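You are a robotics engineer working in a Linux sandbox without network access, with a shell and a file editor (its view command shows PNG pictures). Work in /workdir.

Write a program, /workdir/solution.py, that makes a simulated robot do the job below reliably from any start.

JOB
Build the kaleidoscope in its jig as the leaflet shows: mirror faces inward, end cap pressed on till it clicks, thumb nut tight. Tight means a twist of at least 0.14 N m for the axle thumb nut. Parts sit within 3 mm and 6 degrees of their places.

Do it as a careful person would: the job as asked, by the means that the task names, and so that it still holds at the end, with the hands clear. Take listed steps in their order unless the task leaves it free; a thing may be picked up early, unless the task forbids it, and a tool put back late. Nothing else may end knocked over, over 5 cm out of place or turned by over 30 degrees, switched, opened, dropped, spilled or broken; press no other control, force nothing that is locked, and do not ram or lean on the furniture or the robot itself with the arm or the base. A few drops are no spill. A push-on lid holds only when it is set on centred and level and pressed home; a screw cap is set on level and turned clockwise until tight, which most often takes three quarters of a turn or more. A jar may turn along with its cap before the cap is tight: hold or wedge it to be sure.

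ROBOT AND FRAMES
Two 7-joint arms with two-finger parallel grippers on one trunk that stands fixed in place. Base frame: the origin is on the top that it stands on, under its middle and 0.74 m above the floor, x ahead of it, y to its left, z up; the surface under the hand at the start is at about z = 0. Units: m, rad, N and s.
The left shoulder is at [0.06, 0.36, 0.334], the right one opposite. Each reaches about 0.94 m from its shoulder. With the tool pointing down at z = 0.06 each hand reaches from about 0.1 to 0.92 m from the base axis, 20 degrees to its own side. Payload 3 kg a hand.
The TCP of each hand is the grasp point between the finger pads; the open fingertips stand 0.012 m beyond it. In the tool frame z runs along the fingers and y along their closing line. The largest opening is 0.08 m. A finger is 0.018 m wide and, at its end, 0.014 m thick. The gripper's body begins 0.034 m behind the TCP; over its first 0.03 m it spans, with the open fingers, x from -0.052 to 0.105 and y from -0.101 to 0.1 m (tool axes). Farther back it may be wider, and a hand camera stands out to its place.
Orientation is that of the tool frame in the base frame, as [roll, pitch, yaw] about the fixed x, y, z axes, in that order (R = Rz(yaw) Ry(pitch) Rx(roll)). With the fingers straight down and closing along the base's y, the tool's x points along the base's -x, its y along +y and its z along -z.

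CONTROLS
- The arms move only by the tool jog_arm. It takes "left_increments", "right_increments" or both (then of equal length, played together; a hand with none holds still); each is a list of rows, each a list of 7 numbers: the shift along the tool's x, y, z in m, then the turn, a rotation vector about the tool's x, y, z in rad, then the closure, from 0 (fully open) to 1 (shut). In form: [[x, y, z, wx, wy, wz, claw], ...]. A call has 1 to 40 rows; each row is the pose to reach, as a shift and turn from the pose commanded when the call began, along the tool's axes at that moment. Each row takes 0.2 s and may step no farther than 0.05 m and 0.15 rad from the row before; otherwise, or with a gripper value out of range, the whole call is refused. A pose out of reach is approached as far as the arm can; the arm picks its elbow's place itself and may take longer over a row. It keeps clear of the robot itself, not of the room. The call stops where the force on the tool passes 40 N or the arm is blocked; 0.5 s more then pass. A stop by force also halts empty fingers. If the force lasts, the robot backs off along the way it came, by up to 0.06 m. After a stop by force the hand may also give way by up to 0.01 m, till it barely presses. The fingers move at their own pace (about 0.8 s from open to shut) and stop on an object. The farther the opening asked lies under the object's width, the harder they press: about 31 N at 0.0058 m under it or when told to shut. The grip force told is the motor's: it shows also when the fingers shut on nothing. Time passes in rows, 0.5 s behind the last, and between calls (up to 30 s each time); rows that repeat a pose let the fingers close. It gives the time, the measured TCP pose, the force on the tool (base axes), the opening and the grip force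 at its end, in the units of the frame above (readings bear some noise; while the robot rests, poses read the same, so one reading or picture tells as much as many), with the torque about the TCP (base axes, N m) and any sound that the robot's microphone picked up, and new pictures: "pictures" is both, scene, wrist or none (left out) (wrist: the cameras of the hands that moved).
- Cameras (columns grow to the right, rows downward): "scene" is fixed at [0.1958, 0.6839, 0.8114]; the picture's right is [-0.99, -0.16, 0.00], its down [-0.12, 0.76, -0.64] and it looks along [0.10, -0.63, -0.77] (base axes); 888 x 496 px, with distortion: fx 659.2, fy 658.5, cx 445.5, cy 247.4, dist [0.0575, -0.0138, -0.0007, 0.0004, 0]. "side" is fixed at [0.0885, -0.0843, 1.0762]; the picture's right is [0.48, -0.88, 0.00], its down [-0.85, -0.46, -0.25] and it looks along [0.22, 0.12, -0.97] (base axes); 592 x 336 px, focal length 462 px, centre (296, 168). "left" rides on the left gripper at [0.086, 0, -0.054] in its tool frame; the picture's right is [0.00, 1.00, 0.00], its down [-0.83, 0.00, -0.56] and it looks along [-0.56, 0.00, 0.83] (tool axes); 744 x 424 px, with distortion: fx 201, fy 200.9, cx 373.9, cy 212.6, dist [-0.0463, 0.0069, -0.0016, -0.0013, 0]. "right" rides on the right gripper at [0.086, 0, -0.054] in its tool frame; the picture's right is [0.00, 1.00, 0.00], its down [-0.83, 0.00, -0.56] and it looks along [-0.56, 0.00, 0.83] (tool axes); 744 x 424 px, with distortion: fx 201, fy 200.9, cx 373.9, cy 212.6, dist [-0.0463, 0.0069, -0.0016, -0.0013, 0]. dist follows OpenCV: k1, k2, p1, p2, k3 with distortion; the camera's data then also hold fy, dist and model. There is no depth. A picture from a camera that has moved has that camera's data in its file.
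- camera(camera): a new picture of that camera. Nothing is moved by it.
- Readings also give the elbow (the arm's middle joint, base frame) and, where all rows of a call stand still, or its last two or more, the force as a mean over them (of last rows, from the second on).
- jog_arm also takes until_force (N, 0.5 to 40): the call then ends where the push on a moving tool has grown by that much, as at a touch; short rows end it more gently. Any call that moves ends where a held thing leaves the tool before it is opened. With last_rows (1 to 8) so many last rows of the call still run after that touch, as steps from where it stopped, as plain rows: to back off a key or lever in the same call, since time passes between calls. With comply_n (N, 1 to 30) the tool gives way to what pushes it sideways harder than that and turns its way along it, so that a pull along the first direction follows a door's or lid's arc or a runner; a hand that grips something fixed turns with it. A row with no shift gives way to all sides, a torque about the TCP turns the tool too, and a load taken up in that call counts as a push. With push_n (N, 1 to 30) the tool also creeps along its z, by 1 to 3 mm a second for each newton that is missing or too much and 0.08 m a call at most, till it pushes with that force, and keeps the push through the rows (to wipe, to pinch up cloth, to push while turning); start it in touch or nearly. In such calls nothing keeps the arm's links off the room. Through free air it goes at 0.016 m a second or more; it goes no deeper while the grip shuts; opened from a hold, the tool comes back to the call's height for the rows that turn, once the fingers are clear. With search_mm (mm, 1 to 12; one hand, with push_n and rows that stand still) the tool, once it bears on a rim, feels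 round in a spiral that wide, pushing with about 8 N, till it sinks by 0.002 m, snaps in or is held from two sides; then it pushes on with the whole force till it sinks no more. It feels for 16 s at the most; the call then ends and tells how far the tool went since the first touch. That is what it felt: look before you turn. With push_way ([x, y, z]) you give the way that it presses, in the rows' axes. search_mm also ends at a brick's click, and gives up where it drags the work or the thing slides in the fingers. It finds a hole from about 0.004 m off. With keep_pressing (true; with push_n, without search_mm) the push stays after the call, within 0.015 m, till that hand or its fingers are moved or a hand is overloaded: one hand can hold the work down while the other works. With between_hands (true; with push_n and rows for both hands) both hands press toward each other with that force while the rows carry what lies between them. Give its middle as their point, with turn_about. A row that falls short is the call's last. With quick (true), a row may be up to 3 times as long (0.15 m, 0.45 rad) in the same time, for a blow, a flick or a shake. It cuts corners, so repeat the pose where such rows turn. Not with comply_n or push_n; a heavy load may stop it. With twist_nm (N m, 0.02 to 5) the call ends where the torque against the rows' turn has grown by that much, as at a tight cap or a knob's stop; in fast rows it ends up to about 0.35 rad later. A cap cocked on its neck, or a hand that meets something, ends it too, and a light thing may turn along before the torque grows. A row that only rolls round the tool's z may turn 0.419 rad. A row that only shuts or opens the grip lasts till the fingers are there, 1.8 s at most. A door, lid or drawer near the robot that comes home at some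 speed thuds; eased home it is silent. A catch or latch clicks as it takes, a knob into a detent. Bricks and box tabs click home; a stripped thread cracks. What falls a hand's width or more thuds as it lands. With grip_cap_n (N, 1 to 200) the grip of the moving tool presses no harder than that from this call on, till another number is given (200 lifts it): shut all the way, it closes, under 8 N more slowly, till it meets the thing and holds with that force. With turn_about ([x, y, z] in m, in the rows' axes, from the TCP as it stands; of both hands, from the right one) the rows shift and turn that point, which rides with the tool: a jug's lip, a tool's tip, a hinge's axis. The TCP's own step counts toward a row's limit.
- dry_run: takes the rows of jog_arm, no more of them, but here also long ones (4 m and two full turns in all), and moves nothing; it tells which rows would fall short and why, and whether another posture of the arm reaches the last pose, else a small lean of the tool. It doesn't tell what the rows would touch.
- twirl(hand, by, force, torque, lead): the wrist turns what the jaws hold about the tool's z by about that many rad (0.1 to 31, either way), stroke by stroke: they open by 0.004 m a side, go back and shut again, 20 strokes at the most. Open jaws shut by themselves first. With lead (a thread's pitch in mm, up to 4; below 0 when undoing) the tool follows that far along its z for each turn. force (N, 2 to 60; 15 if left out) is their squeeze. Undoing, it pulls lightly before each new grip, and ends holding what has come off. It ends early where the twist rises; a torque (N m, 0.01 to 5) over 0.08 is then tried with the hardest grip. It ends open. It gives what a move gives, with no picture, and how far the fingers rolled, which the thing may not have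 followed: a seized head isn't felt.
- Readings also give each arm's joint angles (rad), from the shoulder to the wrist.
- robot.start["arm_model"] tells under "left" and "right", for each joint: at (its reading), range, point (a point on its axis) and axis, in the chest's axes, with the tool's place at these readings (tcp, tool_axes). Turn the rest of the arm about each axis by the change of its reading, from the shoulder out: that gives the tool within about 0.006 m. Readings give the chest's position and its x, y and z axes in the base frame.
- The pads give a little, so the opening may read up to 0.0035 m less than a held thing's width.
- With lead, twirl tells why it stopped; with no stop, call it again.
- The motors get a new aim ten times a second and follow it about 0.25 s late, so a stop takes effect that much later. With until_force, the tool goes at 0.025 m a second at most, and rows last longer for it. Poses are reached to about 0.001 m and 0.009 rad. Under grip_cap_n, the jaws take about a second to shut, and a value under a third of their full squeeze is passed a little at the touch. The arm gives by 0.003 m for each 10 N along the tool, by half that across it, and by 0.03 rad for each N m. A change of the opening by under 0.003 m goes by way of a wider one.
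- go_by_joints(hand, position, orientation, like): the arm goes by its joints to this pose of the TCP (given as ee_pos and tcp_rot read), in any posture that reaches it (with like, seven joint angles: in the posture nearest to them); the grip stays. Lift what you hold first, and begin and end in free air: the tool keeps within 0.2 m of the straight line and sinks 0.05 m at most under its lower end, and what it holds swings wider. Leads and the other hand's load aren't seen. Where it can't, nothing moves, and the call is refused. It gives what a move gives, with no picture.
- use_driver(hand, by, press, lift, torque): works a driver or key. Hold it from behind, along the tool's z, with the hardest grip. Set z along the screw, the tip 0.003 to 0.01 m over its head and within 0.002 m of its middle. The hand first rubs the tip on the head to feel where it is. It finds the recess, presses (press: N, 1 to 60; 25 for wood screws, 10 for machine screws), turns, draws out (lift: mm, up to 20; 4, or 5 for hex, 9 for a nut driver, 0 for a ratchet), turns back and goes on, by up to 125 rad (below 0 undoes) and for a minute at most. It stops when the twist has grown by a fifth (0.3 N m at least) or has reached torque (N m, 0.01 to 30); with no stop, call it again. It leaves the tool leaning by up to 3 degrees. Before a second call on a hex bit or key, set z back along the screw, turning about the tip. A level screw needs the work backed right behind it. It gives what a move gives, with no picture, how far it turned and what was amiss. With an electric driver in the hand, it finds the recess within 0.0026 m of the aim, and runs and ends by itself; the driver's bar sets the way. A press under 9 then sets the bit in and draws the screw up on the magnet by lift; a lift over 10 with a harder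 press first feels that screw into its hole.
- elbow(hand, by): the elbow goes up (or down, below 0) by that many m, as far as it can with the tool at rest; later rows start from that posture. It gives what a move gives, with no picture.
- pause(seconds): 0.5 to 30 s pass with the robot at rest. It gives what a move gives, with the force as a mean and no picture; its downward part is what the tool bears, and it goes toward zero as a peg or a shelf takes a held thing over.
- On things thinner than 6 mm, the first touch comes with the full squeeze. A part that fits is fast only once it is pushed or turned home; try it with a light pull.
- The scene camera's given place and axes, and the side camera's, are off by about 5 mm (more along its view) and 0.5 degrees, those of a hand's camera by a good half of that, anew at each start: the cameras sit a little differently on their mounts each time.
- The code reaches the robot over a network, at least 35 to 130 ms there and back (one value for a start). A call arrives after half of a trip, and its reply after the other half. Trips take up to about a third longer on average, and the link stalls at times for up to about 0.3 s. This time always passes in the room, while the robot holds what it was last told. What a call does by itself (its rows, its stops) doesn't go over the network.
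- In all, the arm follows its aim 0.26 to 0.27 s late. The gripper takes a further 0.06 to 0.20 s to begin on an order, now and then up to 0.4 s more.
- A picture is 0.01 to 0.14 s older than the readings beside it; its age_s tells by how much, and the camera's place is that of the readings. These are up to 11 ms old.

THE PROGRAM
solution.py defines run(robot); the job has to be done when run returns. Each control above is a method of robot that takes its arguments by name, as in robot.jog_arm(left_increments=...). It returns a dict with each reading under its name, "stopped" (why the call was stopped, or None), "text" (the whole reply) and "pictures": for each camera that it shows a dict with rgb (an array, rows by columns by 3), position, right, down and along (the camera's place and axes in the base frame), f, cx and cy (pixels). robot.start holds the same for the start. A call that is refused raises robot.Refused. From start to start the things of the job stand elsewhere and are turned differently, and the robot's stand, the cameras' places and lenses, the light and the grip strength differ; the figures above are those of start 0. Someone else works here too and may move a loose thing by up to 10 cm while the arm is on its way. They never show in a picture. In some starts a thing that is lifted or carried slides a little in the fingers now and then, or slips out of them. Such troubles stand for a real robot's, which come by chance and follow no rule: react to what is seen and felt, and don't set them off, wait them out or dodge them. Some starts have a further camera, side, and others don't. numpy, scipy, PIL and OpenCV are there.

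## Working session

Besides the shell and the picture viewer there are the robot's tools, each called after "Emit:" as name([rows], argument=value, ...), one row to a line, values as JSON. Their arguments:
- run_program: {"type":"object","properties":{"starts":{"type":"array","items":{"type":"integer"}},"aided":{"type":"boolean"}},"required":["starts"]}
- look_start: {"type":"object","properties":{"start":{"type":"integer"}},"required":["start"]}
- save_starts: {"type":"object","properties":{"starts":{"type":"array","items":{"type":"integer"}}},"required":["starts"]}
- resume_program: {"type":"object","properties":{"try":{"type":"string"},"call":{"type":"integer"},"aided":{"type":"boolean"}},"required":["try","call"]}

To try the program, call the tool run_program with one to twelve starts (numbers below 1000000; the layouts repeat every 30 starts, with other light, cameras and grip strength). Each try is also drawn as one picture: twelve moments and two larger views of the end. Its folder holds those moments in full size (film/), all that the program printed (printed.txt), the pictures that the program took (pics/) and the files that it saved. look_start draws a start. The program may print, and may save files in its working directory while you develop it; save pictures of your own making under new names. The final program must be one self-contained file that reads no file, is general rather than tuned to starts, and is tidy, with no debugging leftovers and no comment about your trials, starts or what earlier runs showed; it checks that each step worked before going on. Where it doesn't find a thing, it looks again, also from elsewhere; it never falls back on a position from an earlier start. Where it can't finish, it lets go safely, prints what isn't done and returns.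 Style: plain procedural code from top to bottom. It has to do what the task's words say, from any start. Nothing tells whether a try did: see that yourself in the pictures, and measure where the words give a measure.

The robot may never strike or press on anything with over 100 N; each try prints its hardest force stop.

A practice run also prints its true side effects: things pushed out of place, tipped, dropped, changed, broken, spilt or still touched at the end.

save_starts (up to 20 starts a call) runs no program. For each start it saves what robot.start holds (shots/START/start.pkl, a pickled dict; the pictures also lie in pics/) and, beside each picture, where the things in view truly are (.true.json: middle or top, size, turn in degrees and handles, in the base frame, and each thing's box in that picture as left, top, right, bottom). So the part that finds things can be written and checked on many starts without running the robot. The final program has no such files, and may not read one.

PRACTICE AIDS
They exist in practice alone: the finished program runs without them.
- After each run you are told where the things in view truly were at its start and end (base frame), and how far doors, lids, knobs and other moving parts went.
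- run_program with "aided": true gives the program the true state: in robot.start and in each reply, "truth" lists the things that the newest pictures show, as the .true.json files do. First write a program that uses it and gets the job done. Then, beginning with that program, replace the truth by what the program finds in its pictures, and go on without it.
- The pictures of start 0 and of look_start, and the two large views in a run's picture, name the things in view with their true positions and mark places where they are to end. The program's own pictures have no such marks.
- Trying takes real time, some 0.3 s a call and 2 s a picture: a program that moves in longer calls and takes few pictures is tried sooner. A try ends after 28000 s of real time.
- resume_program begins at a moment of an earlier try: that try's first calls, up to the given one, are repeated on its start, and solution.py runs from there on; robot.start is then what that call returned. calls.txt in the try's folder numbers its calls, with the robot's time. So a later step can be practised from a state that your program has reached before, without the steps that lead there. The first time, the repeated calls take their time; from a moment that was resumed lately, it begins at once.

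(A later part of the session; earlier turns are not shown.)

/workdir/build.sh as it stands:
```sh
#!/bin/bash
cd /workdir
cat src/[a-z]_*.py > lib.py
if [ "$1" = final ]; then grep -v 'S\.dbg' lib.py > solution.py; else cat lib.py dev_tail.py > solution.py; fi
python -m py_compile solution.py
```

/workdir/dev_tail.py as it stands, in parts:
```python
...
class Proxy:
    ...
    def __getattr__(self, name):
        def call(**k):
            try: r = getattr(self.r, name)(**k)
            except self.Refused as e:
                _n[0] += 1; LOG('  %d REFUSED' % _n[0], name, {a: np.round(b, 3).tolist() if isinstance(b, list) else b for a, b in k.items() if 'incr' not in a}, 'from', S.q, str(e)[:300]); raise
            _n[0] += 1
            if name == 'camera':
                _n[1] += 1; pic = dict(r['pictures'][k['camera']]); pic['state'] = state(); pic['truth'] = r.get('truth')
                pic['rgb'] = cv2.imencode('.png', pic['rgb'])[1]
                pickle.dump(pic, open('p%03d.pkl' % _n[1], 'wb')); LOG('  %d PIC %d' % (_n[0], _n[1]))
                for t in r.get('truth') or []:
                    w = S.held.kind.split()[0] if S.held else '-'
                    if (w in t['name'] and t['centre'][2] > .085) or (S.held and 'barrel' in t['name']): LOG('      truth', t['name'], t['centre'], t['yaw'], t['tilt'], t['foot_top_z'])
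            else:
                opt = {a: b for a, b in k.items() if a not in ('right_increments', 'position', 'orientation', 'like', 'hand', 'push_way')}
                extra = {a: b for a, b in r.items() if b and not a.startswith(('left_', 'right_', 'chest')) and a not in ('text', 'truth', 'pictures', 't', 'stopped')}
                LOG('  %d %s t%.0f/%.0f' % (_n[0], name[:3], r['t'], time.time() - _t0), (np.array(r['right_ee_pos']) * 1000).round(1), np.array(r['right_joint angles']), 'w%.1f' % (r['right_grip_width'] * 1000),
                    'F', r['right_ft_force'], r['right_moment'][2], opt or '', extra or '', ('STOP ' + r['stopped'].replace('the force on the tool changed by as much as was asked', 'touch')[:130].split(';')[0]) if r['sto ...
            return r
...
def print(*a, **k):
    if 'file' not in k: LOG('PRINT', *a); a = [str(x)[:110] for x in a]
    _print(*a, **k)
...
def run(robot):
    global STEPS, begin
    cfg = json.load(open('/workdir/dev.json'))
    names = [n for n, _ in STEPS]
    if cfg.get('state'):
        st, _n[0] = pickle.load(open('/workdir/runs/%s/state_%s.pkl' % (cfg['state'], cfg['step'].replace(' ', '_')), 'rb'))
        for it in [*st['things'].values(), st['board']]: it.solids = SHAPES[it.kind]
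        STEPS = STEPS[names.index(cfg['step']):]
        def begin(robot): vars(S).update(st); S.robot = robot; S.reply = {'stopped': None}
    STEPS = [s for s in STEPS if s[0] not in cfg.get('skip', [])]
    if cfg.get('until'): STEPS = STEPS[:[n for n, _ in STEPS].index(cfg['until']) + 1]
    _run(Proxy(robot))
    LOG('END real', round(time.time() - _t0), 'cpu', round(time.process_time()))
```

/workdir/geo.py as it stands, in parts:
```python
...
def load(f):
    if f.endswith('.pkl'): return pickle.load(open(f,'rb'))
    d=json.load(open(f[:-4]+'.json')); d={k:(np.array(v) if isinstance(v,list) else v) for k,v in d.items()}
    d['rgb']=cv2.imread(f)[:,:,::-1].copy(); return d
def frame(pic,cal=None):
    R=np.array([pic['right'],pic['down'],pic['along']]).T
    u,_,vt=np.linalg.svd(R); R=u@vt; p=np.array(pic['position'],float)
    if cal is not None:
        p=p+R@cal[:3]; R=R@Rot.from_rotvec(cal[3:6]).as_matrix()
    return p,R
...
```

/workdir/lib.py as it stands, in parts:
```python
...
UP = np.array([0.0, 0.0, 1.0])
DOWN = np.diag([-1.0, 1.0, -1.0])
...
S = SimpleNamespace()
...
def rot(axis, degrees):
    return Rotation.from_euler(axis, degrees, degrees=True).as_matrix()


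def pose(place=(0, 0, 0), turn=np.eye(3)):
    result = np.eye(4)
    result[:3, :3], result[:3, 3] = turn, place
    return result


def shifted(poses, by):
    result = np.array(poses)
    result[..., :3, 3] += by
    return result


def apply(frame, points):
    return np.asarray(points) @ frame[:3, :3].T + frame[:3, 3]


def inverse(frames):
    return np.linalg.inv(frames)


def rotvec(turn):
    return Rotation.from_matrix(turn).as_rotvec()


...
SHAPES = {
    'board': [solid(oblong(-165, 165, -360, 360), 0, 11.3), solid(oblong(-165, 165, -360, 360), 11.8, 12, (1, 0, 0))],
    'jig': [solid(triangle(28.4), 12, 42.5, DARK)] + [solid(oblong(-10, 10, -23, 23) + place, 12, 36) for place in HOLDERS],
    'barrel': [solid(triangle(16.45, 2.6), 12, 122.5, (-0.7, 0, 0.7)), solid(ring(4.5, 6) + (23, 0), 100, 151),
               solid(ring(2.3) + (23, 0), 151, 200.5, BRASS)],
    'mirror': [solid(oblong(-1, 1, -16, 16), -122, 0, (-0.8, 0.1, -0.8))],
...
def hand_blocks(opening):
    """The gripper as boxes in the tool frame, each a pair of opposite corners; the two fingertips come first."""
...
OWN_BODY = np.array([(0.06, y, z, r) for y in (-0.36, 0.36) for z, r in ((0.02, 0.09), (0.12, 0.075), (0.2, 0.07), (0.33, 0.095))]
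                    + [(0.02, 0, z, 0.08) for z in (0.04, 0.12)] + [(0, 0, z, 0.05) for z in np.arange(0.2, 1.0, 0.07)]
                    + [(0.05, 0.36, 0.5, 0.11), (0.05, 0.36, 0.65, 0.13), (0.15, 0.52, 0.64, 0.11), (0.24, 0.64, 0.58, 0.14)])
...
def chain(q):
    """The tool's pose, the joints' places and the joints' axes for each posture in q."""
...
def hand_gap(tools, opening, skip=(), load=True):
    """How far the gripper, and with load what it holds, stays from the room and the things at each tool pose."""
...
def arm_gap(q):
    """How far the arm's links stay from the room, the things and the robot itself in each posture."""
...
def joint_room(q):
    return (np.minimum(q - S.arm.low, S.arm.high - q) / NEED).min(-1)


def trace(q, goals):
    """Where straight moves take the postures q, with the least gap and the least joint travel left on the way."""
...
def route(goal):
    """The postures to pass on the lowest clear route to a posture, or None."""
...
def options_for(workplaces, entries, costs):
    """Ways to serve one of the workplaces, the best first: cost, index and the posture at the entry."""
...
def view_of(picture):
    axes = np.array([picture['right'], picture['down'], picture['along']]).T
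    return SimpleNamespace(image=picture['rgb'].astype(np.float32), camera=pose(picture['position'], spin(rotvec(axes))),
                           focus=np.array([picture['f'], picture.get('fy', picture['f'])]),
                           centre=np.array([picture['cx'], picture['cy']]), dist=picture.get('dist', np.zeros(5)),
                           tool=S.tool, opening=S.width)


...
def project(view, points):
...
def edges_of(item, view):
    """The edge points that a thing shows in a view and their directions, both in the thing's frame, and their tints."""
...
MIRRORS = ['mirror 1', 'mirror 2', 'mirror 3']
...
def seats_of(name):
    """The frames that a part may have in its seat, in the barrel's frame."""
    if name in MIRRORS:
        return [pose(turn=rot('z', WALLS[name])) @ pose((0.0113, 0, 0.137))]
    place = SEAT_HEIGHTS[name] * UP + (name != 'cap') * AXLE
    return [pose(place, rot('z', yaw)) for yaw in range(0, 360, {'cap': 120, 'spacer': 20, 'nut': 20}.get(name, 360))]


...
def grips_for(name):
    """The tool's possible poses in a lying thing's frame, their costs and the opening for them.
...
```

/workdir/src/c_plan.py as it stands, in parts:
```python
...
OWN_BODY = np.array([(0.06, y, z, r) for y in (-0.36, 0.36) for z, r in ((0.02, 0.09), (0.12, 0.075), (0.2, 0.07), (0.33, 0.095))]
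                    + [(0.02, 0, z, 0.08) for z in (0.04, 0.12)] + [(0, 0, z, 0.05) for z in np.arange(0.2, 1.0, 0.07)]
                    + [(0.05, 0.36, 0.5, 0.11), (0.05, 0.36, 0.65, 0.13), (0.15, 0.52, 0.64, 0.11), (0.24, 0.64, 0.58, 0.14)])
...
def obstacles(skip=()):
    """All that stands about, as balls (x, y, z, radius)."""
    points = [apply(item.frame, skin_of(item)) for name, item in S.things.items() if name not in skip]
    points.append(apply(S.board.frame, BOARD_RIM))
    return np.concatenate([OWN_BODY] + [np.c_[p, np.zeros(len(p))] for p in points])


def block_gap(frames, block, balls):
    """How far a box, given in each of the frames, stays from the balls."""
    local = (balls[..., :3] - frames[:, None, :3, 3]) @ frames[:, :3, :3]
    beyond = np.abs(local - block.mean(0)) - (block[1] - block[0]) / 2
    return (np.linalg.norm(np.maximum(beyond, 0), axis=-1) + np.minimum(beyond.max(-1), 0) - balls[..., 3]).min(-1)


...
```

```bash
cd /workdir && python - <<'E'
import re
s=open('dev_tail.py').read()
s=s.replace("""if b and not a.startswith(('left_', 'right_', 'chest')) and""","""if b and not a.startswith(('left_', 'right_', 'chest', 'right joints', 'stopped in')) and""")
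open('dev_tail.py','w').write(s)
E
cat > st.py <<'E'
import pickle, numpy as np, cv2, importlib, sys
from lib import *
import lib
np.set_printoptions(precision=2, suppress=True, linewidth=220)
def use(st):
    vars(S).clear(); vars(S).update(st)
    for it in [*S.things.values(), S.board] + ([S.held] if S.held else []): it.solids = SHAPES[it.kind]
def load_pic(run, n):
    p = pickle.load(open('runs/%s/p%03d.pkl' % (run, n), 'rb')); use(p['state']); p['rgb'] = cv2.imdecode(p['rgb'], 1)
    return view_of(p), p
def load_step(run, step):
    use(pickle.load(open('runs/%s/state_%s.pkl' % (run, step.replace(' ', '_')), 'rb'))[0])
def vec(f): return np.r_[f[:3, 3] * 1000, np.degrees(rotvec(f[:3, :3]))]
def overlay(view, items, scale=3, box=None):
    im = cv2.resize(np.clip(view.image, 0, 255).astype(np.uint8)[..., ::-1].copy(), None, fx=scale, fy=scale, interpolation=cv2.INTER_CUBIC)
    allp = []
    for it in items:
        p = edges_of(it, view)[0]
        if len(p):
            px = project(view, apply(it.frame, p)); allp.append(px)
            for x, y in px: cv2.circle(im, (int((x + .5) * scale), int((y + .5) * scale)), 1, (255, 0, 255), -1)
    if box is None and allp:
        a = np.concatenate(allp); lo = np.maximum(a.min(0) - 25, 0); hi = a.max(0) + 25; box = (*lo, *hi)
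    if box is not None:
        x0, y0, x1, y1 = [int(b * scale) for b in box]; im = im[y0:y1, x0:x1]
    return im
def montage(ims, path='v/a.png', h=420, width=1400):
    ims = [cv2.resize(i, (max(1, int(i.shape[1] * h / i.shape[0])), h), interpolation=cv2.INTER_AREA) for i in ims]
    rows, row = [], []
    for i in ims:
        i = i[:, :width]
        if sum(r.shape[1] for r in row) + i.shape[1] > width: rows.append(row); row = []
        row.append(i)
    rows.append(row)
    out = [np.pad(np.hstack(r), ((0, 0), (0, width - sum(i.shape[1] for i in r)), (0, 0))) for r in rows]
    cv2.imwrite(path, np.vstack(out))
E
cat > t1.py <<'E'
from st import *
v,p=load_pic('030_start0',17)
name='mirror 3'
item=S.things.pop(name)
g=grips_for.__globals__
grips=np.array([pose((0, 0, 0.001), rot('z', 180) @ rot('y', lean) @ DOWN) for lean in (-20,-15,-10,0,10,20,30)])
S.held=item; S.width=0.031
S.q=np.array([0.86,0.86,0.47,1.2,-0.04,1.27,-1.93])
print(S.arm.low,S.arm.high)
for gr in grips:
    S.grip=inverse(gr)
    seats=np.array(seats_of(name)); works=S.things['barrel'].frame@seats@gr
    o=options_for(works,shifted(works,0.125*UP),np.zeros(1))
    print(len(o), hand_gap(works,0.044,load=False,skip=MIRRORS))
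    for c,i,q in o[:3]:
        r=route(q); print('  ',round(c,2),q,trace(q[None],works[0]),None if r is None else len(r))
E
python t1.py
```

```text
[-2.86 -1.73 -2.86  0.1  -2.86 -0.58 -3.65] [2.86 1.73 2.86 3.04 2.86 3.12 2.08]
0 [-0.01]
0 [-0.01]
0 [-0.01]
1 [-0.]
   1.91 [-0.48  0.78  1.68  2.23 -0.86  1.19 -3.57] (array([[-0.28,  0.83,  1.33,  2.28, -1.07,  0.96, -3.47]]), array([0.02]), array([0.09])) 2
5 [-0.01]
   1.7 [ 0.81 -0.06  0.2   2.36  0.24  0.78  1.91] (array([[0.82, 0.2 , 0.21, 2.42, 0.25, 0.45, 1.86]]), array([0.02]), array([0.18])) 2
   1.77 [ 1.06 -0.06 -0.05  2.36  0.22  0.77  1.92] (array([[ 1.06,  0.19, -0.02,  2.42,  0.35,  0.47,  1.79]]), array([0.02]), array([0.17])) 2
   1.8 [ 0.54 -0.07  0.47  2.35  0.26  0.78  1.89] (array([[0.56, 0.22, 0.46, 2.43, 0.14, 0.44, 1.94]]), array([0.02]), array([0.14])) 2
6 [-0.01]
   1.35 [ 0.84 -0.08  0.14  2.4   0.5   0.72  1.68] (array([[0.86, 0.19, 0.17, 2.43, 0.69, 0.43, 1.46]]), array([0.02]), array([0.42])) 2
   1.44 [ 1.34 -0.09 -0.36  2.41  0.44  0.7   1.72] (array([[ 1.34,  0.2 , -0.31,  2.42,  0.84,  0.49,  1.37]]), array([0.02]), array([0.4])) 2
   1.45 [ 0.3  -0.1   0.67  2.39  0.57  0.74  1.63] (array([[0.34, 0.24, 0.67, 2.46, 0.46, 0.37, 1.62]]), array([0.02]), array([0.45])) 2
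7 [-0.02]
   1.31 [ 0.78 -0.09  0.17  2.42  0.78  0.72  1.43] (array([[0.8 , 0.2 , 0.2 , 2.42, 1.04, 0.49, 1.12]]), array([0.02]), array([0.69])) 2
   1.4 [ 1.27 -0.09 -0.32  2.43  0.73  0.69  1.47] (array([[ 1.28,  0.21, -0.28,  2.41,  1.14,  0.57,  1.07]]), array([0.02]), array([0.67])) 2
   1.41 [ 0.29 -0.11  0.65  2.42  0.84  0.76  1.4 ] (array([[0.32, 0.25, 0.68, 2.44, 0.89, 0.41, 1.22]]), array([0.02]), array([0.71])) 2
```

```bash
cd /workdir && ls; ls runs | tr '\n' ' '; ls runs/012_start0 runs/020_start0 2>/dev/null | head -40
```

```text
__pycache__
ba0.py
build.sh
c1.py
c10.py
c2.py
c3.py
c4.py
c5.py
c6.py
c7.py
c8.py
c9.py
cal.pkl
cal0R.npy
dev.json
dev_tail.py
devlib.py
dims.py
dl.py
dv.py
geo.py
kin.py
kin2.py
lay.py
lib.py
lst.py
lst2.py
m1.py
m2.py
m3.py
mont.py
ov.py
pics
runs
shots
solution.py
src
st.py
start0
t1.py
t2.py
v
003_start8 004_start0 005_start0 006_start0 007_start0 008_start0 009_start0 010_start0 011_start0 012_start0 013_start0 014_start0 015_start0 016_start0 017_start0 018_start0 019_start0 020_start0 021_start0 022_start0 023_start0 024_start0 025_start0 026_start0 027_start0 028_start0 029_start0 029_start1 029_start11 029_start14 029_start15 029_start2 029_start20 029_start26 029_start3 029_start5 029_start6 029_start9 030_start0 runs/012_start0:
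calls.txt
film
film.png
p001.pkl
p002.pkl
p003.pkl
p004.pkl
p005.pkl
p006.pkl
p007.pkl
p008.pkl
p009.pkl
p010.pkl
p011.pkl
p012.pkl
p013.pkl
p014.pkl
p015.pkl
p016.pkl
p017.pkl
p018.pkl
p019.pkl
p020.pkl
p021.pkl
pics
printed.txt
solution.py

runs/020_start0:
calls.txt
film
film.png
p001.pkl
p002.pkl
pics
printed.txt
solution.py
```

```bash
cd /workdir && for r in 014 015 016 017 018; do echo == $r; awk '/^def run/,0' runs/${r}_start0/solution.py | head -40 | cut -c1-200; done; 
```

```text
== 014
def run(robot):
    init(robot); h='right'
    go('left',V(0.30,0.68,0.42),DOWN)
    A=V(.343,.07,0)
    R=Rz(90)@DOWN
    go(h,V(.343,.07,.30),R,claw=0)
    for ty,xs in ((0,(0,10,15,18,21,24,27,30,33,36,45,55,65,72,80,90,100,110,-18,-21,-24,-27,-30,-33,-36,-42,-48,-54,-58)),(14,(-40,45,80)),(18,(-40,45,80)),(22,(-40,45,80,23,-23)),(27,(-40,80)),(-18,
      for tx in xs:
        with contextlib.redirect_stdout(io.StringIO()):
            p=A-R@V(tx,ty,0)/1000
            go(h,p+V(0,0,.175),R,hold=1)
            lo=0.152 if (abs(tx)<34 and 0) else 0.140
            r=go(h,p+V(0,0,lo),step=.003,until_force=2.5,hold=0)
            q,Q=pose(h)
            go(h,p+V(0,0,.175),R,hold=0)
        print(tx,ty,np.round(Q.T@(A+V(0,0,.201)-q)*1000,1),bool(r['stopped']))
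    truth('barrel')
== 015
def run(robot):
    init(robot); h='right'
    B=V(.32,.07,0)
    go(h,V(.33,.08,.30),Rz(0)@DOWN,claw=0)
    go(h,V(.33,.08,.30),Rz(90)@DOWN)
    go(h,V(.33,.07,.24),Rz(90)@DOWN); snap(h)
    c=V(.360,.170,0)
    go(h,V(.36,.2,.30),Rz(180)@DOWN); snap(h)
    R=Rz(221)@Ry(-20)@DOWN; print(R)
    go(h,c+V(0,0,.26),R,claw=claw_for(.04)); snap(h)
    go(h,c+V(0,0,.13),R,until_force=5,step=.01); snap(h)
    go(h,c+V(0,0,.075),R,until_force=5,step=.01); snap(h)
    print(S['last']['right_joint angles'],S['last']['right_elbow'])
    go(h,c+V(0,0,.030)-R[:,2]*.0135,R,until_force=3,step=.004); snap(h)
    truth('cap')
    go(h,claw=1,hold=5); snap(h); truth('cap')
    go(h,S['aim'][h][0]+V(0,0,.03),step=.01); snap(h); truth('cap')
    go(h,S['aim'][h][0]+V(0,0,.22),step=.03); snap(h); truth('cap')
    p=S['aim'][h][0]
    go('left',V(0.36,0.50,0.33),Rz(-90)@DOWN)
    Rl=Rz(-90)@Rx(0)@Ry(0)@DOWN
    go(h,V(.33,.25,.36),Rz(180)@Ry(-20)@DOWN); 
    snap('left'); truth('cap')
== 016
def run(robot):
    init(robot,claw={'right':1}); h='right'
    B=V(.32,.07,0)
    r=note(robot.elbow(hand=h,by=0.3)); print(r['right_joint angles'],r['right_elbow'],r['text'][:300]); S['aim'][h]=pose(h)
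    go('left',V(0.30,0.68,0.42),DOWN)
    go(h,V(.33,.12,.32),Rz(90)@Ry(-20)@DOWN)
    R=Rz(0)@Ry(-20)@DOWN
    go(h,V(.315,.07,.26),R)
    r=note(robot.elbow(hand=h,by=0.3)); print(r['right_joint angles'],r['right_elbow'],r['text'][:300]); S['aim'][h]=pose(h)
    go(h,V(.315,.07,.26),R); snap(h); truth('cap'); truth('mirror'); truth('barrel')
    off=V(-0.0059,0,0.0319)   # TCP from the cap's foot centre
    go(h,B+off+V(0,0,.16),R,step=.01,until_force=4); snap(h); truth('cap')
    for dx,dy in [(0,0),(-1,0),(-2,0),(-3,0),(1,0),(2,0),(0,1),(0,2),(0,3),(0,-1),(0,-2)]:
        q=B+off+V(dx,dy,0)/1000
        print('PROBE',dx,dy)
        fine(h,q+V(0,0,.142),R,tries=2)
        go(h,S['aim'][h][0]+V(0,0,-.022),step=.002,until_force=3,tag='  down'); 
        if (dx,dy)==(0,0): snap(h); truth('cap')
        go(h,S['aim'][h][0]*V(1,1,0)+V(0,0,off[2]+.143),hold=0,step=.01,tag='  up')
    snap(h); truth('cap'); truth('mirror'); truth('barrel')
== 017
def run(robot):
    init(robot,claw={'right':1}); h='right'
    B=V(.32,.07,0)
    R=Rz(0)@Ry(-20)@DOWN
    off=V(-0.0059,0,0.0319)
    q=B+off+V(0,0.0006,0)
    fine(h,q+V(0,0,.142),R,tries=3)
    go(h,S['aim'][h][0]+V(0,0,-.022),step=.002,until_force=3,tag='  down')
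    for i in range(12):
        r=go(h,S['aim'][h][0]+V(0,0,-.001),step=.001,hold=1,tag='press')
        print([l for l in r['text'].split('\n') if 'sound' in l or 'click' in l]); 
        if r['stopped'] or r['right_ft_force'][2]>30: break
    snap(h); truth('cap'); truth('barrel')
    go(h,pose(h)[0]+V(0,0,.001)); go(h,claw=claw_for(.04),hold=4)
    go(h,S['aim'][h][0]+V(0,0,.1),step=.02,until_force=5); snap(h); truth('cap'); truth('barrel'); truth('red')
    R=Rz(90)@DOWN
    go(h,V(.36,-.05,.28),R); snap(h); truth('red')
    go(h,V(.404,-.181,.25),R); snap(h); truth('red')
    go(h,V(.404,-.181,.10),R); snap(h); truth('red')
== 018
def run(robot):
    init(robot,claw={'right':.5}); h='right'
    A=V(.3435,.0705,0)
    R=Rz(90)@DOWN
    c=V(.404,-.181,0)
    go(h,c+V(0,-.04,.11),R); snap(h)
    go(h,c+V(0,0,.06),R); snap(h)
    fine(h,c+V(0,0,.036),R,tries=2)
    go(h,S['aim'][h][0]+V(0,0,-.015),step=.002,until_force=3,tag='touch'); snap(h)
    go(h,pose(h)[0]+V(0,0,.002)); 
    go(h,claw=1,hold=5); snap(h); truth('red'); z0=pose(h)[0][2]-.012; print('z0',z0)
    go(h,c+V(0,0,.10),step=.02); snap(h); truth('red')
    go(h,c+V(0,0,.25),hold=0)
    go(h,A+V(0,0,.25)); snap(h); truth('red')
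    go(h,A+V(0,0,.205+z0)); snap(h); truth('red')
    for dx,dy in [(0,0),(-1,0),(-2,0),(-3,0),(1,0),(2,0),(3,0),(0,1),(0,2),(0,3),(0,-1),(0,-2),(0,-3)]:
        q=A+V(dx,dy,0)/1000
        print('PROBE',dx,dy)
        fine(h,q+V(0,0,.204+z0),R,tries=2)
        go(h,S['aim'][h][0]+V(0,0,-.012),step=.002,until_force=3,tag='  down'); 
        go(h,S['aim'][h][0]*V(1,1,0)+V(0,0,z0+.205),hold=0,step=.01,tag='  up')
    snap(h); truth('red'); truth('barrel')
```

```bash
cd /workdir && for r in 010 011 012 013; do echo == $r; awk '/^def run/,0' runs/${r}_start0/solution.py | head -30 | cut -c1-180; done; grep -i -m12 "\[" runs/013_start0/printed.txt | cut -c1-200
```

```text
== 010
def run(robot):
    init(robot)
    r=robot.dry_run(right_increments=[[0,0,0.01,0,0,0,0]]); print(r)
    for h,o in (('right','left'),('left','right')):
        s=1 if h=='left' else -1
        goto(o,[0.35,-s*0.55,0.40],DOWN)
        goto(h,[0.42,s*0.1,0.35],DOWN)
        for bx,by in ((.32,.07),(.32,-.03),(.32,-.13),(.37,.02),(.37,-.13)):
            for name,psi,lean in (('A edge cam+x 35',180,35),('A edge cam-x 35',0,-35),('A edge cam+x 20',180,20),('A edge vert cam-x',0,0)):
                ps=np.radians(psi)*(-s)
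                R=Rz(ps)@Ry(np.radians(lean))@DOWN
                Rm=Rz(ps/2)@DOWN
                z=R[:,2]
                t=dry(robot,h,[([0.42,s*0.1,0.35],Rm),([0.42,s*0.1,0.35],R),([bx+.0116,by,0.26],R),([bx+.0116,by,0.14],R),([bx+.0116,by,0.26],R),([bx-.021,by+.13,0.26],R),([bx-.021
                print(h,bx,by,name,np.round(z,2),t)
== 011
def run(robot):
    init(robot); h='right'
    go('left',V(0.30,0.68,0.42),DOWN)
    B=V(.32,.07,0)
    go(h,V(0.40,0.05,0.33),Rz(90)@DOWN)
    R=Ry(-35)@Rz(180)@DOWN
    print(R)
    go(h,V(0.36,0.15,0.30),Rz(170)@DOWN)
    m=B+V(-.021,.13,0.139)
    go(h,m+V(0,0,.12),R,claw=claw_for(.044)); snap(h)
    go(h,m+V(0,0,.03),R); snap(h)
    fine(h,m,R,step=.01); snap(h)
    go(h,claw=1,hold=5); snap(h); truth('mirror')
    go(h,m+V(0,0,.03),step=.005); snap(h); truth('mirror')
    go(h,m+V(0,0,.13),step=.02); snap(h); truth('mirror')
    a=B+V(.0116,0,0.139+0.107)
    go(h,a+V(0,0,.012)); snap(h); truth('mirror')
    for dx,dy in [(0,0),(-1,0),(-2,0),(-3,0),(-4,0),(1,0),(2,0),(3,0),(0,1),(0,2),(0,-1),(0,-2)]:
        q=a+V(dx,dy,0)/1000
        print('PROBE',dx,dy)
        fine(h,q+V(0,0,.005),R,tries=2)
        go(h,S['aim'][h][0]+V(0,0,-.015),step=.001,until_force=3,tag='  down')
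        go(h,S['aim'][h][0]*V(1,1,0)+V(0,0,a[2]+.006),hold=0,tag='  up')
    snap(h); truth('mirror')
== 012
def run(robot):
    init(robot); h='right'
    go('left',V(0.30,0.68,0.42),DOWN)
    B=V(.32,.07,0)
    go(h,V(0.40,0.05,0.33),Rz(90)@DOWN)
    for k,(ang,lean) in enumerate([(0,-35),(-120,20),(-240,20)]):
        R=Ry(lean)@Rz(180)@DOWN
        go(h,V(0.36,0.10,0.30),Rz(90)@DOWN,hold=0)
        go(h,V(0.36,0.15,0.30),Rz(170)@DOWN,hold=0)
        m=B+V(-.021,.13+.065*k,0.139)
        go(h,m+V(0,0,.12),R,claw=claw_for(.044)); snap(h)
        go(h,m+V(0,0,.03),R,hold=0)
        fine(h,m,R,step=.01,tries=2)
        go(h,claw=1,hold=5)
        go(h,m+V(0,0,.03),step=.005)
        go(h,m+V(0,0,.145),step=.02); snap(h); truth('mirror')
        a=B+Rz(ang)@V(.0111,0,0.245)
        go(h,a+V(0,0,.04),Rz(ang/2)@R,hold=0)
        R=Rz(ang)@R
        go(h,a+V(0,0,.04),R); snap(h)
        for dx,dy in [(0,0),(-1,0),(1,0),(0,1),(0,-1),(1,1),(1,-1),(-1,1),(-1,-1)]:
            q=a+Rz(ang)@V(dx,dy,0)/1000
            fine(h,q+V(0,0,.005),R,tries=2,step=.01)
            r=go(h,S['aim'][h][0]+V(0,0,-.02),step=.002,until_force=3,tag='  down')
            if not r['stopped']: break
            go(h,S['aim'][h][0]*V(1,1,0)+V(0,0,a[2]+.006),hold=0,tag='  up')
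        snap(h)
        r=go(h,S['aim'][h][0]*V(1,1,0)+V(0,0,.135),step=.004,until_force=6,tag='  DEEP'); snap(h); truth('mirror')
        go(h,S['aim'][h][0]+V(0,0,.002))
        go(h,claw=claw_for(.042),hold=4); snap(h); truth('mirror')
== 013
def run(robot):
    init(robot); h='right'
    B=V(.32,.07,0)
    go(h,V(.33,.08,.30),Rz(0)@DOWN,claw=0)
    go(h,V(.33,.08,.30),Rz(90)@DOWN)
    camat(h,B+V(0,-.03,.27),Rz(90)@Ry(10)@DOWN)
    c=V(.360,.170,0)
    go(h,V(.36,.2,.30),Rz(180)@DOWN)
    for a in (180,150,210):
        R=Rz(a)@DOWN
        camat(h,c+Rz(a)@V(-.03,0,.18),R)
    R=Rz(180)@DOWN
    go(h,c+V(0,0,.12),R); snap(h)
    go(h,c+V(0,0,.075),R); snap(h)
    go(h,c+V(0,0,.05),R,until_force=5); snap(h)
    camat(h,c+V(.03,0,.115),Rz(180)@Ry(10)@DOWN,until_force=5,step=.01)
    truth('cap')
go r [330.2  80.2 299.3] e [ 0.2  0.2 -0.7] [ 6. -0. -2.] F [-0.03, 0.28, -0.04] M [-0.03, 0.0, -0.04] w 0.0802 0.0  
go r [330.6  80.2 299.9] e [ 0.6  0.2 -0.1] [ 7. -2.  2.] F [0.13, 0.29, 0.1] M [0.0, -0.01, 0.01] w 0.0802 0.0  
go r [320.1 115.5 202.2] e [0.1 0.2 0.3] [2. 0. 2.] F [0.59, 0.03, -0.38] M [0.01, -0.02, 0.0] w 0.0802 0.0  
go r [360.8 200.9 299.7] e [ 0.8  0.9 -0.3] [4. 2. 4.] F [0.11, -0.24, -0.1] M [-0.01, -0.01, -0.03] w 0.0802 0.0  
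go r [304.1 171.4 127.9] e [0.1 1.4 1.9] [2. 0. 4.] F [-0.19, 0.38, -0.99] M [0.01, 0.0, -0.03] w 0.0802 0.0  
go r [312.2 198.3 127.2] e [0.7 0.3 1.2] [-0. -2.  4.] F [-0.13, 0.08, 0.01] M [-0.02, -0.03, 0.0] w 0.0802 0.0  
go r [306.  144.2 126.4] e [-5.5  2.2  0.4] [  6. -23. -30.] F [-15.77, 1.15, 0.05] M [0.04, -0.8, -1.18] w 0.0802 0.1  
go r [359.1 171.4 121.3] e [-0.9  1.4  1.3] [-4. -6. -7.] F [-3.64, 2.58, 1.53] M [-0.22, -0.14, -0.2] w 0.0802 0.0  
go r [361.4 171.  102.2] e [ 1.4  1.  27.2] [-11.   4.  -2.] F [-1.0, 1.3, 3.6] M [-0.31, 0.02, -0.04] w 0.0802 0.1 stopped in row 3 (right hand): the force on the tool passed its limit at 40 N (the r
go r [361.4 171.3 101.6] e [ 1.4  1.3 51.6] [-16.   3.  -3.] F [-0.4, 0.9, -0.5] M [-0.05, 0.01, -0.02] w 0.0802 0.1 stopped in row 1 (right hand): the force on the tool changed by as much as was aske
go r [360.5 172.1 102. ] e [45.8  2.1 55.1] [-10. 177.  -3.] F [0.4, 1.6, 0.5] M [-0.05, -0.01, -0.04] w 0.0802 0.0 stopped in row 1 (right hand): the force on the tool changed by as much as was asked
   truth brass end cap [0.367, 0.172, 0.024] -109.0 0 [0.012, 0.036]
```

```bash
cd /workdir && python - <<'E'
import pickle,numpy as np
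for i in range(1,22):
    p=pickle.load(open('runs/012_start0/p%03d.pkl'%i,'rb'))
    if i==1: print(p.keys())
    print(i,{k:(np.round(v,3).tolist() if not isinstance(v,(str,dict)) else '') for k,v in p.items() if k in('q','joints','tcp','pos','tool','position')})
E
grep -n "DEEP\|truth" runs/012_start0/printed.txt | cut -c1-170 | tail -12; head -c 600 runs/012_start0/calls.txt
```

```text
dict_keys(['position', 'right', 'down', 'along', 'f', 'cx', 'cy', 'fy', 'dist', 'model', 'age_s', 'rgb', 'reply', 'truth'])
1 {'position': [0.339, 0.202, 0.354]}
2 {'position': [0.338, 0.201, 0.378]}
3 {'position': [0.372, 0.071, 0.38]}
4 {'position': [0.371, 0.071, 0.324]}
5 {'position': [0.371, 0.071, 0.232]}
6 {'position': [0.371, 0.07, 0.234]}
7 {'position': [0.37, 0.07, 0.354]}
8 {'position': [0.399, 0.264, 0.279]}
9 {'position': [0.4, 0.264, 0.306]}
10 {'position': [0.265, -0.026, 0.306]}
11 {'position': [0.264, -0.025, 0.251]}
12 {'position': [0.264, -0.026, 0.17]}
13 {'position': [0.265, -0.026, 0.171]}
14 {'position': [0.264, -0.025, 0.282]}
15 {'position': [0.397, 0.332, 0.28]}
16 {'position': [0.398, 0.332, 0.305]}
17 {'position': [0.265, 0.166, 0.307]}
18 {'position': [0.265, 0.166, 0.251]}
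19 {'position': [0.266, 0.166, 0.171]}
20 {'position': [0.266, 0.166, 0.172]}
21 {'position': [0.265, 0.166, 0.282]}
58:   truth mirror strip [0.314, 0.06, 0.076] 150.0 0 [0.015, 0.137]
59:   truth mirror strip [0.299, 0.33, 0.077] -90.0 1 [0.016, 0.138]
69:   truth mirror strip [0.332, 0.071, 0.076] -90.0 0 [0.015, 0.137]
70:   truth mirror strip [0.314, 0.06, 0.076] 150.0 0 [0.015, 0.137]
71:   truth mirror strip [0.298, 0.331, 0.221] -90.0 1 [0.16, 0.282]
80:  DEEP r [315.2  78.9 148.8] e [ 0.4 -0.3 13.8] [-1.  1. -4.] F [-0.7, 0.4, 1.3] M [0.14, 0.0, 0.01] w 0.0311 30.8 stopped in row 23 (right hand): the force on the too
81:   truth mirror strip [0.333, 0.069, 0.077] -90.0 1 [0.015, 0.138]
82:   truth mirror strip [0.315, 0.058, 0.076] 150.0 1 [0.015, 0.138]
83:   truth mirror strip [0.315, 0.079, 0.086] 30.0 1 [0.025, 0.147]
86:   truth mirror strip [0.333, 0.07, 0.076] -90.0 0 [0.015, 0.137]
87:   truth mirror strip [0.315, 0.059, 0.076] 150.0 0 [0.015, 0.137]
88:   truth mirror strip [0.314, 0.08, 0.076] 30.0 0 [0.015, 0.137]
1 2.6 s jog_arm
2 6.1 s jog_arm
3 7.1 s jog_arm
4 9.8 s jog_arm
5 11.8 s jog_arm
6 12.0 s camera
7 13.3 s jog_arm
8 15.6 s jog_arm
9 16.4 s jog_arm
10 17.7 s jog_arm
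11 19.9 s jog_arm
12 22.4 s jog_arm
13 24.6 s jog_arm
14 24.8 s camera
15 26.2 s jog_arm
16 27.5 s jog_arm
17 27.6 s camera
18 29.5 s jog_arm
19 32.5 s jog_arm
20 32.6 s camera
21 38.3 s jog_arm
22 38.4 s camera
23 39.7 s jog_arm
24 41.5 s jog_arm
25 41.7 s camera
26 47.5 s jog_arm
27 47.7 s camera
28 50.7 s jog_arm
29 53.4 s jog_arm
30 55.2 s jog_arm
31 55.4 s camera
32 56.6 s jog_arm
33 58.3 s jog_arm
34 59.1 s jog_arm
35 60.4 s
```

View /workdir/runs/012_start0/film.png

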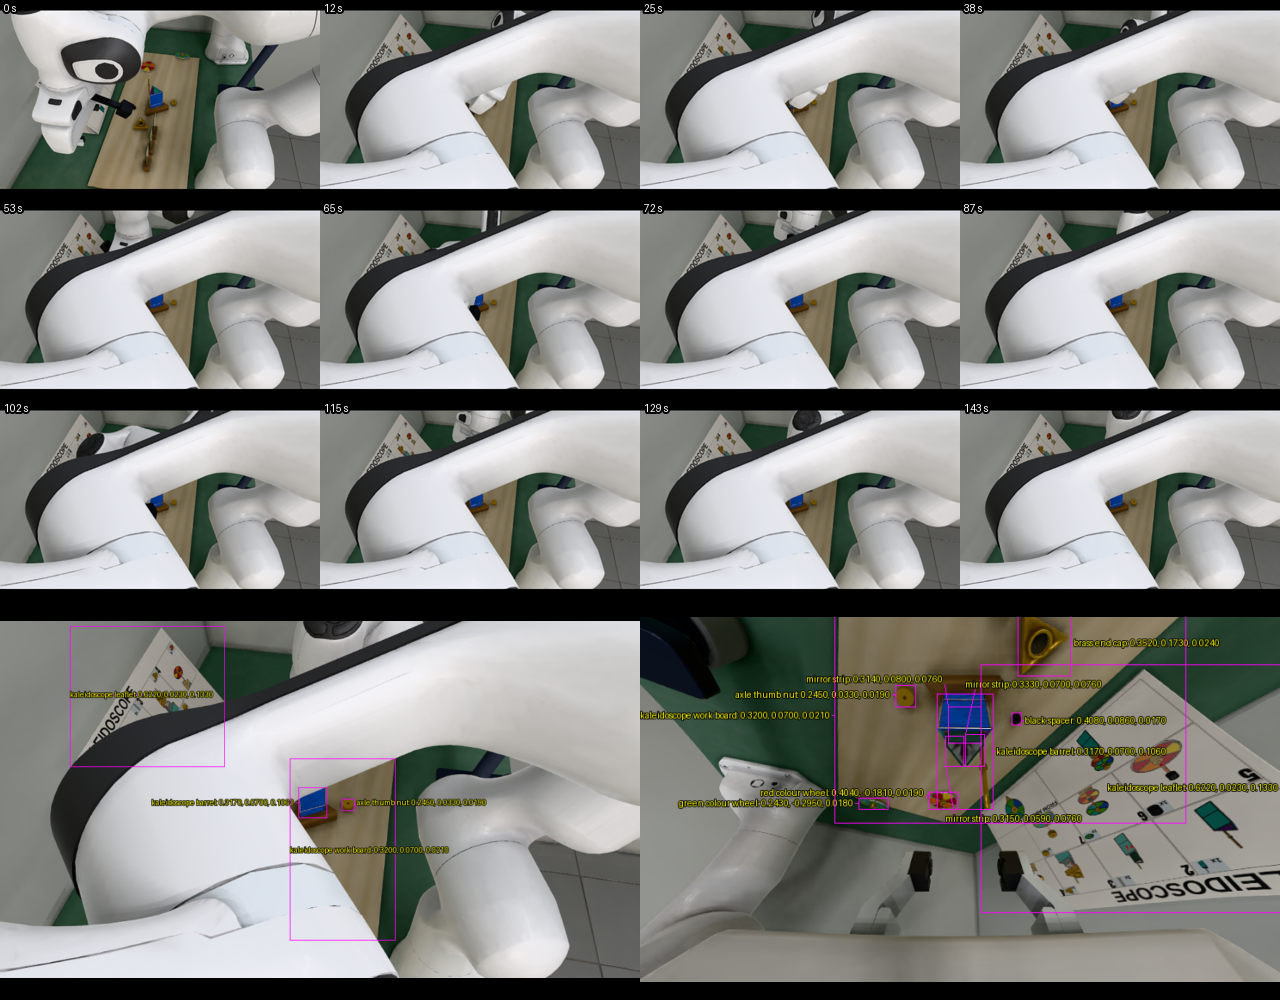

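```bash
cd /workdir && cat > t1.py <<'E'
from st import *
v,p=load_pic('030_start0',17)
for i in (3,5,10,12,17,18,19,21):
    p=pickle.load(open('runs/012_start0/p%03d.pkl'%i,'rb'))
    r=p['reply']; q=np.array(r['right_joint angles'])
    print(i,q,r['right_ee_pos'],arm_gap(q[None]),joint_room(q))
E
python t1.py
```

```text
3 [ 0.36 -0.19  0.75  2.45 -0.7   0.67 -1.5 ] [0.3327, 0.07, 0.2859] [0.05] 1.24296
5 [ 0.36  0.27  0.73  2.41 -1.37  0.71 -0.92] [0.331, 0.0701, 0.1381] [0.04] 1.28596
10 [-0.09 -0.51  1.13  2.53  0.83  0.63 -0.61] [0.315, 0.0604, 0.2843] [0.01] 1.20396
12 [-0.95 -0.28  2.13  2.54  1.08  0.19 -0.84] [0.3143, 0.0604, 0.1478] [0.04] 0.7293400000000001
17 [-0.6  -0.9   1.5   2.09  0.58  1.32  1.66] [0.3137, 0.0793, 0.2858] [-0.08] 0.4209400000000001
18 [-0.64 -0.84  1.64  2.15  0.56  1.17  1.71] [0.314, 0.0787, 0.229] [-0.06] 0.36294000000000004
19 [-0.79 -0.8   1.87  2.19  0.58  0.98  1.76] [0.3152, 0.0789, 0.1488] [-0.07] 0.3119400000000001
21 [-0.61 -0.72  1.6   2.13  0.44  1.19  1.78] [0.3143, 0.0788, 0.2606] [-0.05] 0.29694
```

```bash
cd /workdir && cat > t1.py <<'E'
from st import *
v,p=load_pic('030_start0',17)
for i in (10,17,19):
    p=pickle.load(open('runs/012_start0/p%03d.pkl'%i,'rb'))
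    r=p['reply']; q=np.array(r['right_joint angles'])[None]
    tools, p, a = chain(q)
    wrist, knuckle = p[:, 4], p[:, 6] - 0.107 * a[:, 6]
    links = [(p[:, 1] + 0.14 * a[:, 2], 0.062), (p[:, 1] + 0.22 * a[:, 2], 0.062),
             (p[:, 3] + 0.06 * a[:, 3], 0.06), (p[:, 3] - 0.06 * a[:, 3], 0.06),
             (wrist - 0.3 * a[:, 4], 0.062), (wrist - 0.21 * a[:, 4], 0.06),
             (wrist - 0.12 * a[:, 4] + 0.07 * a[:, 5], 0.04), (wrist + 0.07 * a[:, 5], 0.06), (wrist, 0.06),
             (knuckle - 0.02 * a[:, 6], 0.058), (knuckle + 0.02 * a[:, 6], 0.055), (knuckle + 0.075 * a[:, 6], 0.05)]
    print(i,r['right_elbow'],p[0,3],r['left_joint angles'])
    for k,(c,rad) in enumerate(links):
        d=np.linalg.norm(c-OWN_BODY[4:,:3],axis=1)-OWN_BODY[4:,3]-rad
        if d.min()<0.02: print('  ',k,c,d.min().round(3),OWN_BODY[4:][d.argmin()])
E
python t1.py; ls start0/pics shots/1/ pics | head -40
```

```text
10 [-0.0567, -0.2764, 0.6269] [-0.06 -0.27  0.63] [-0.323, -0.585, -0.489, 2.339, -0.271, 1.34, -0.677]
   6 [[ 0.09 -0.03  0.54]] 0.008 [0.   0.   0.55 0.05]
17 [-0.0976, -0.1547, 0.5381] [-0.09 -0.16  0.54] [-0.323, -0.585, -0.489, 2.339, -0.271, 1.342, -0.677]
   4 [[-0.05 -0.05  0.56]] -0.042 [0.   0.   0.55 0.05]
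   5 [[ 0.03 -0.01  0.54]] -0.077 [0.   0.   0.55 0.05]
19 [-0.0545, -0.1299, 0.5344] [-0.06 -0.13  0.54] [-0.323, -0.585, -0.489, 2.339, -0.271, 1.34, -0.677]
   4 [[-0.01 -0.03  0.52]] -0.074 [0.   0.   0.55 0.05]
   5 [[0.06 0.01 0.47]] -0.049 [0.   0.   0.48 0.05]
pics:

shots/1/:
pics
start.pkl

start0/pics:
000_left.json
000_left.png
000_right.json
000_right.png
000_scene.json
000_scene.png
000_side.json
000_side.png
```

View /workdir/start0/pics/000_side.png

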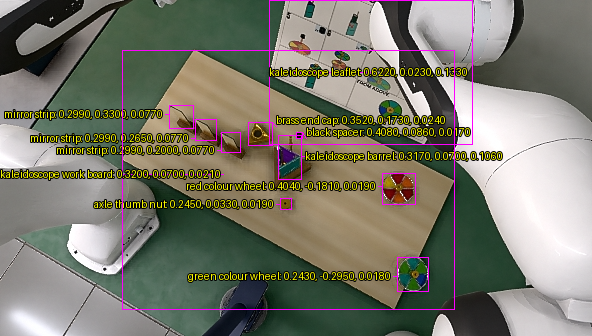

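```bash
cd /workdir && cat > t1.py <<'E'
from st import *
import json
v,p=load_pic('030_start0',17); S.mount=np.eye(4)
ims=[]
for s,c in ((0,'scene'),(0,'side'),(7,'scene'),(13,'scene')):
    st=pickle.load(open('shots/%d/start.pkl'%s,'rb'))
    if c not in st['pictures']: continue
    v=view_of(st['pictures'][c]); im=v.image.astype(np.uint8)[...,::-1].copy()
    for x,y in project(v,np.array([(0,0,z) for z in np.arange(0,.8,.1)])): cv2.circle(im,(int(x),int(y)),3,(0,0,255),-1)
    ims.append(im)
montage(ims,h=390)
E
python t1.py
```

```text
(no output)
```

View /workdir/v/a.png

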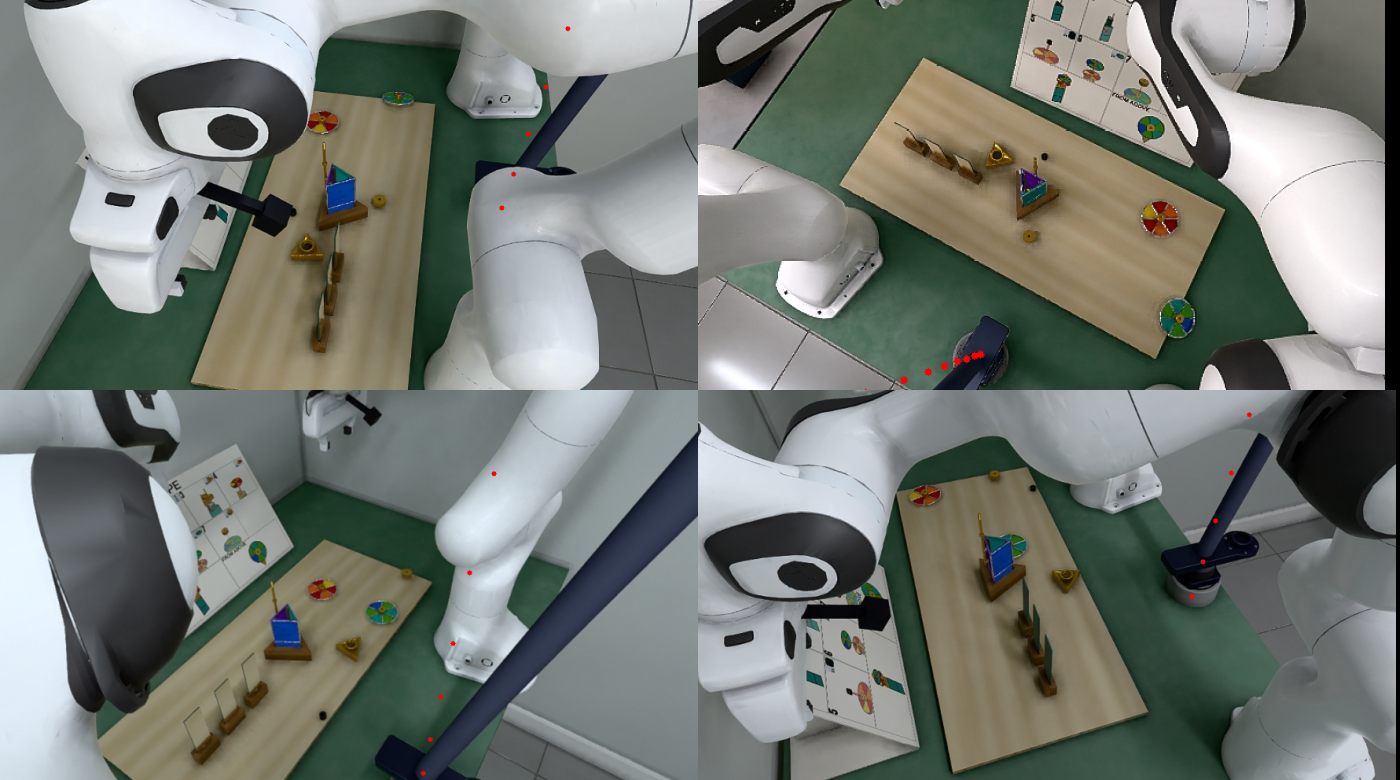

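```bash
cd /workdir && cat > t1.py <<'E'
from st import *
v,p=load_pic('030_start0',17); S.mount=np.eye(4)
for s,pts in ((7,[(423,383),(560,228),(690,80)]),(13,[(1207-698,165),(1262-698,50)]),(0,[(530,160),(590,80)])):
    st=pickle.load(open('shots/%d/start.pkl'%s,'rb')); v=view_of(st['pictures']['scene'])
    k=v.image.shape[0]/390
    for p in pts:
        K=np.array([[v.focus[0],0,v.centre[0]],[0,v.focus[1],v.centre[1]],[0,0,1]])
        xy=cv2.undistortPoints(np.array([[np.array(p)*k]],float),K,np.array(v.dist,float))[0,0]
        d=v.camera[:3,:3]@np.r_[xy,1]; e=v.camera[:3,3]
        print(s,(e-d*e[1]/d[1]).round(3))
E
python t1.py
```

```text
7 [0.  0.  0.1]
7 [-0.08  0.    0.49]
7 [-0.11  0.    0.64]
13 [-0.    0.    0.12]
13 [-0.04  0.    0.35]
0 [-0.02  0.    0.14]
0 [-0.06  0.    0.32]
```

```bash
cd /workdir && python - <<'E'
s=open('src/c_plan.py').read()
s=s.replace("[(0, 0, z, 0.05) for z in np.arange(0.2, 1.0, 0.07)]","[(0.02 - 0.2 * z, 0, z, 0.03) for z in np.arange(0.2, 1.0, 0.04)]")
open('src/c_plan.py','w').write(s)
E
./build.sh; cat > t1.py <<'E'
from st import *
v,p=load_pic('030_start0',17)
name='mirror 3'
item=S.things.pop(name)
for lean in (-30,-20,-15,-10,0,10):
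    gr=pose((0, 0, 0.001), rot('z', 180) @ rot('y', lean) @ DOWN)
    works=S.things['barrel'].frame@np.array(seats_of(name))@gr
    b=obstacles(MIRRORS)
    print(lean,np.array([block_gap(works,bl,b)[0]*1000 for bl in hand_blocks(0.044)]))
E
python t1.py
```

```text
-30 [ 0.97  0.97 12.95 18.89 19.16 19.87 -4.18 83.96 67.42]
-20 [  1.4    1.4   11.04  20.8   12.87   9.32 -11.24  86.81  57.33]
-15 [  1.64   1.64  10.26  21.64   9.85   5.74 -12.19  88.22  52.11]
-10 [ 2.37  2.37  9.51 22.37  5.51  3.21 -8.78 89.62 46.8 ]
0 [ 3.5   3.5   7.59 23.5  -1.5  -0.5  -3.3  89.9  35.93]
10 [ 2.43  2.43  3.87 21.75 -8.64 -3.91  2.7  78.81 24.81]
```

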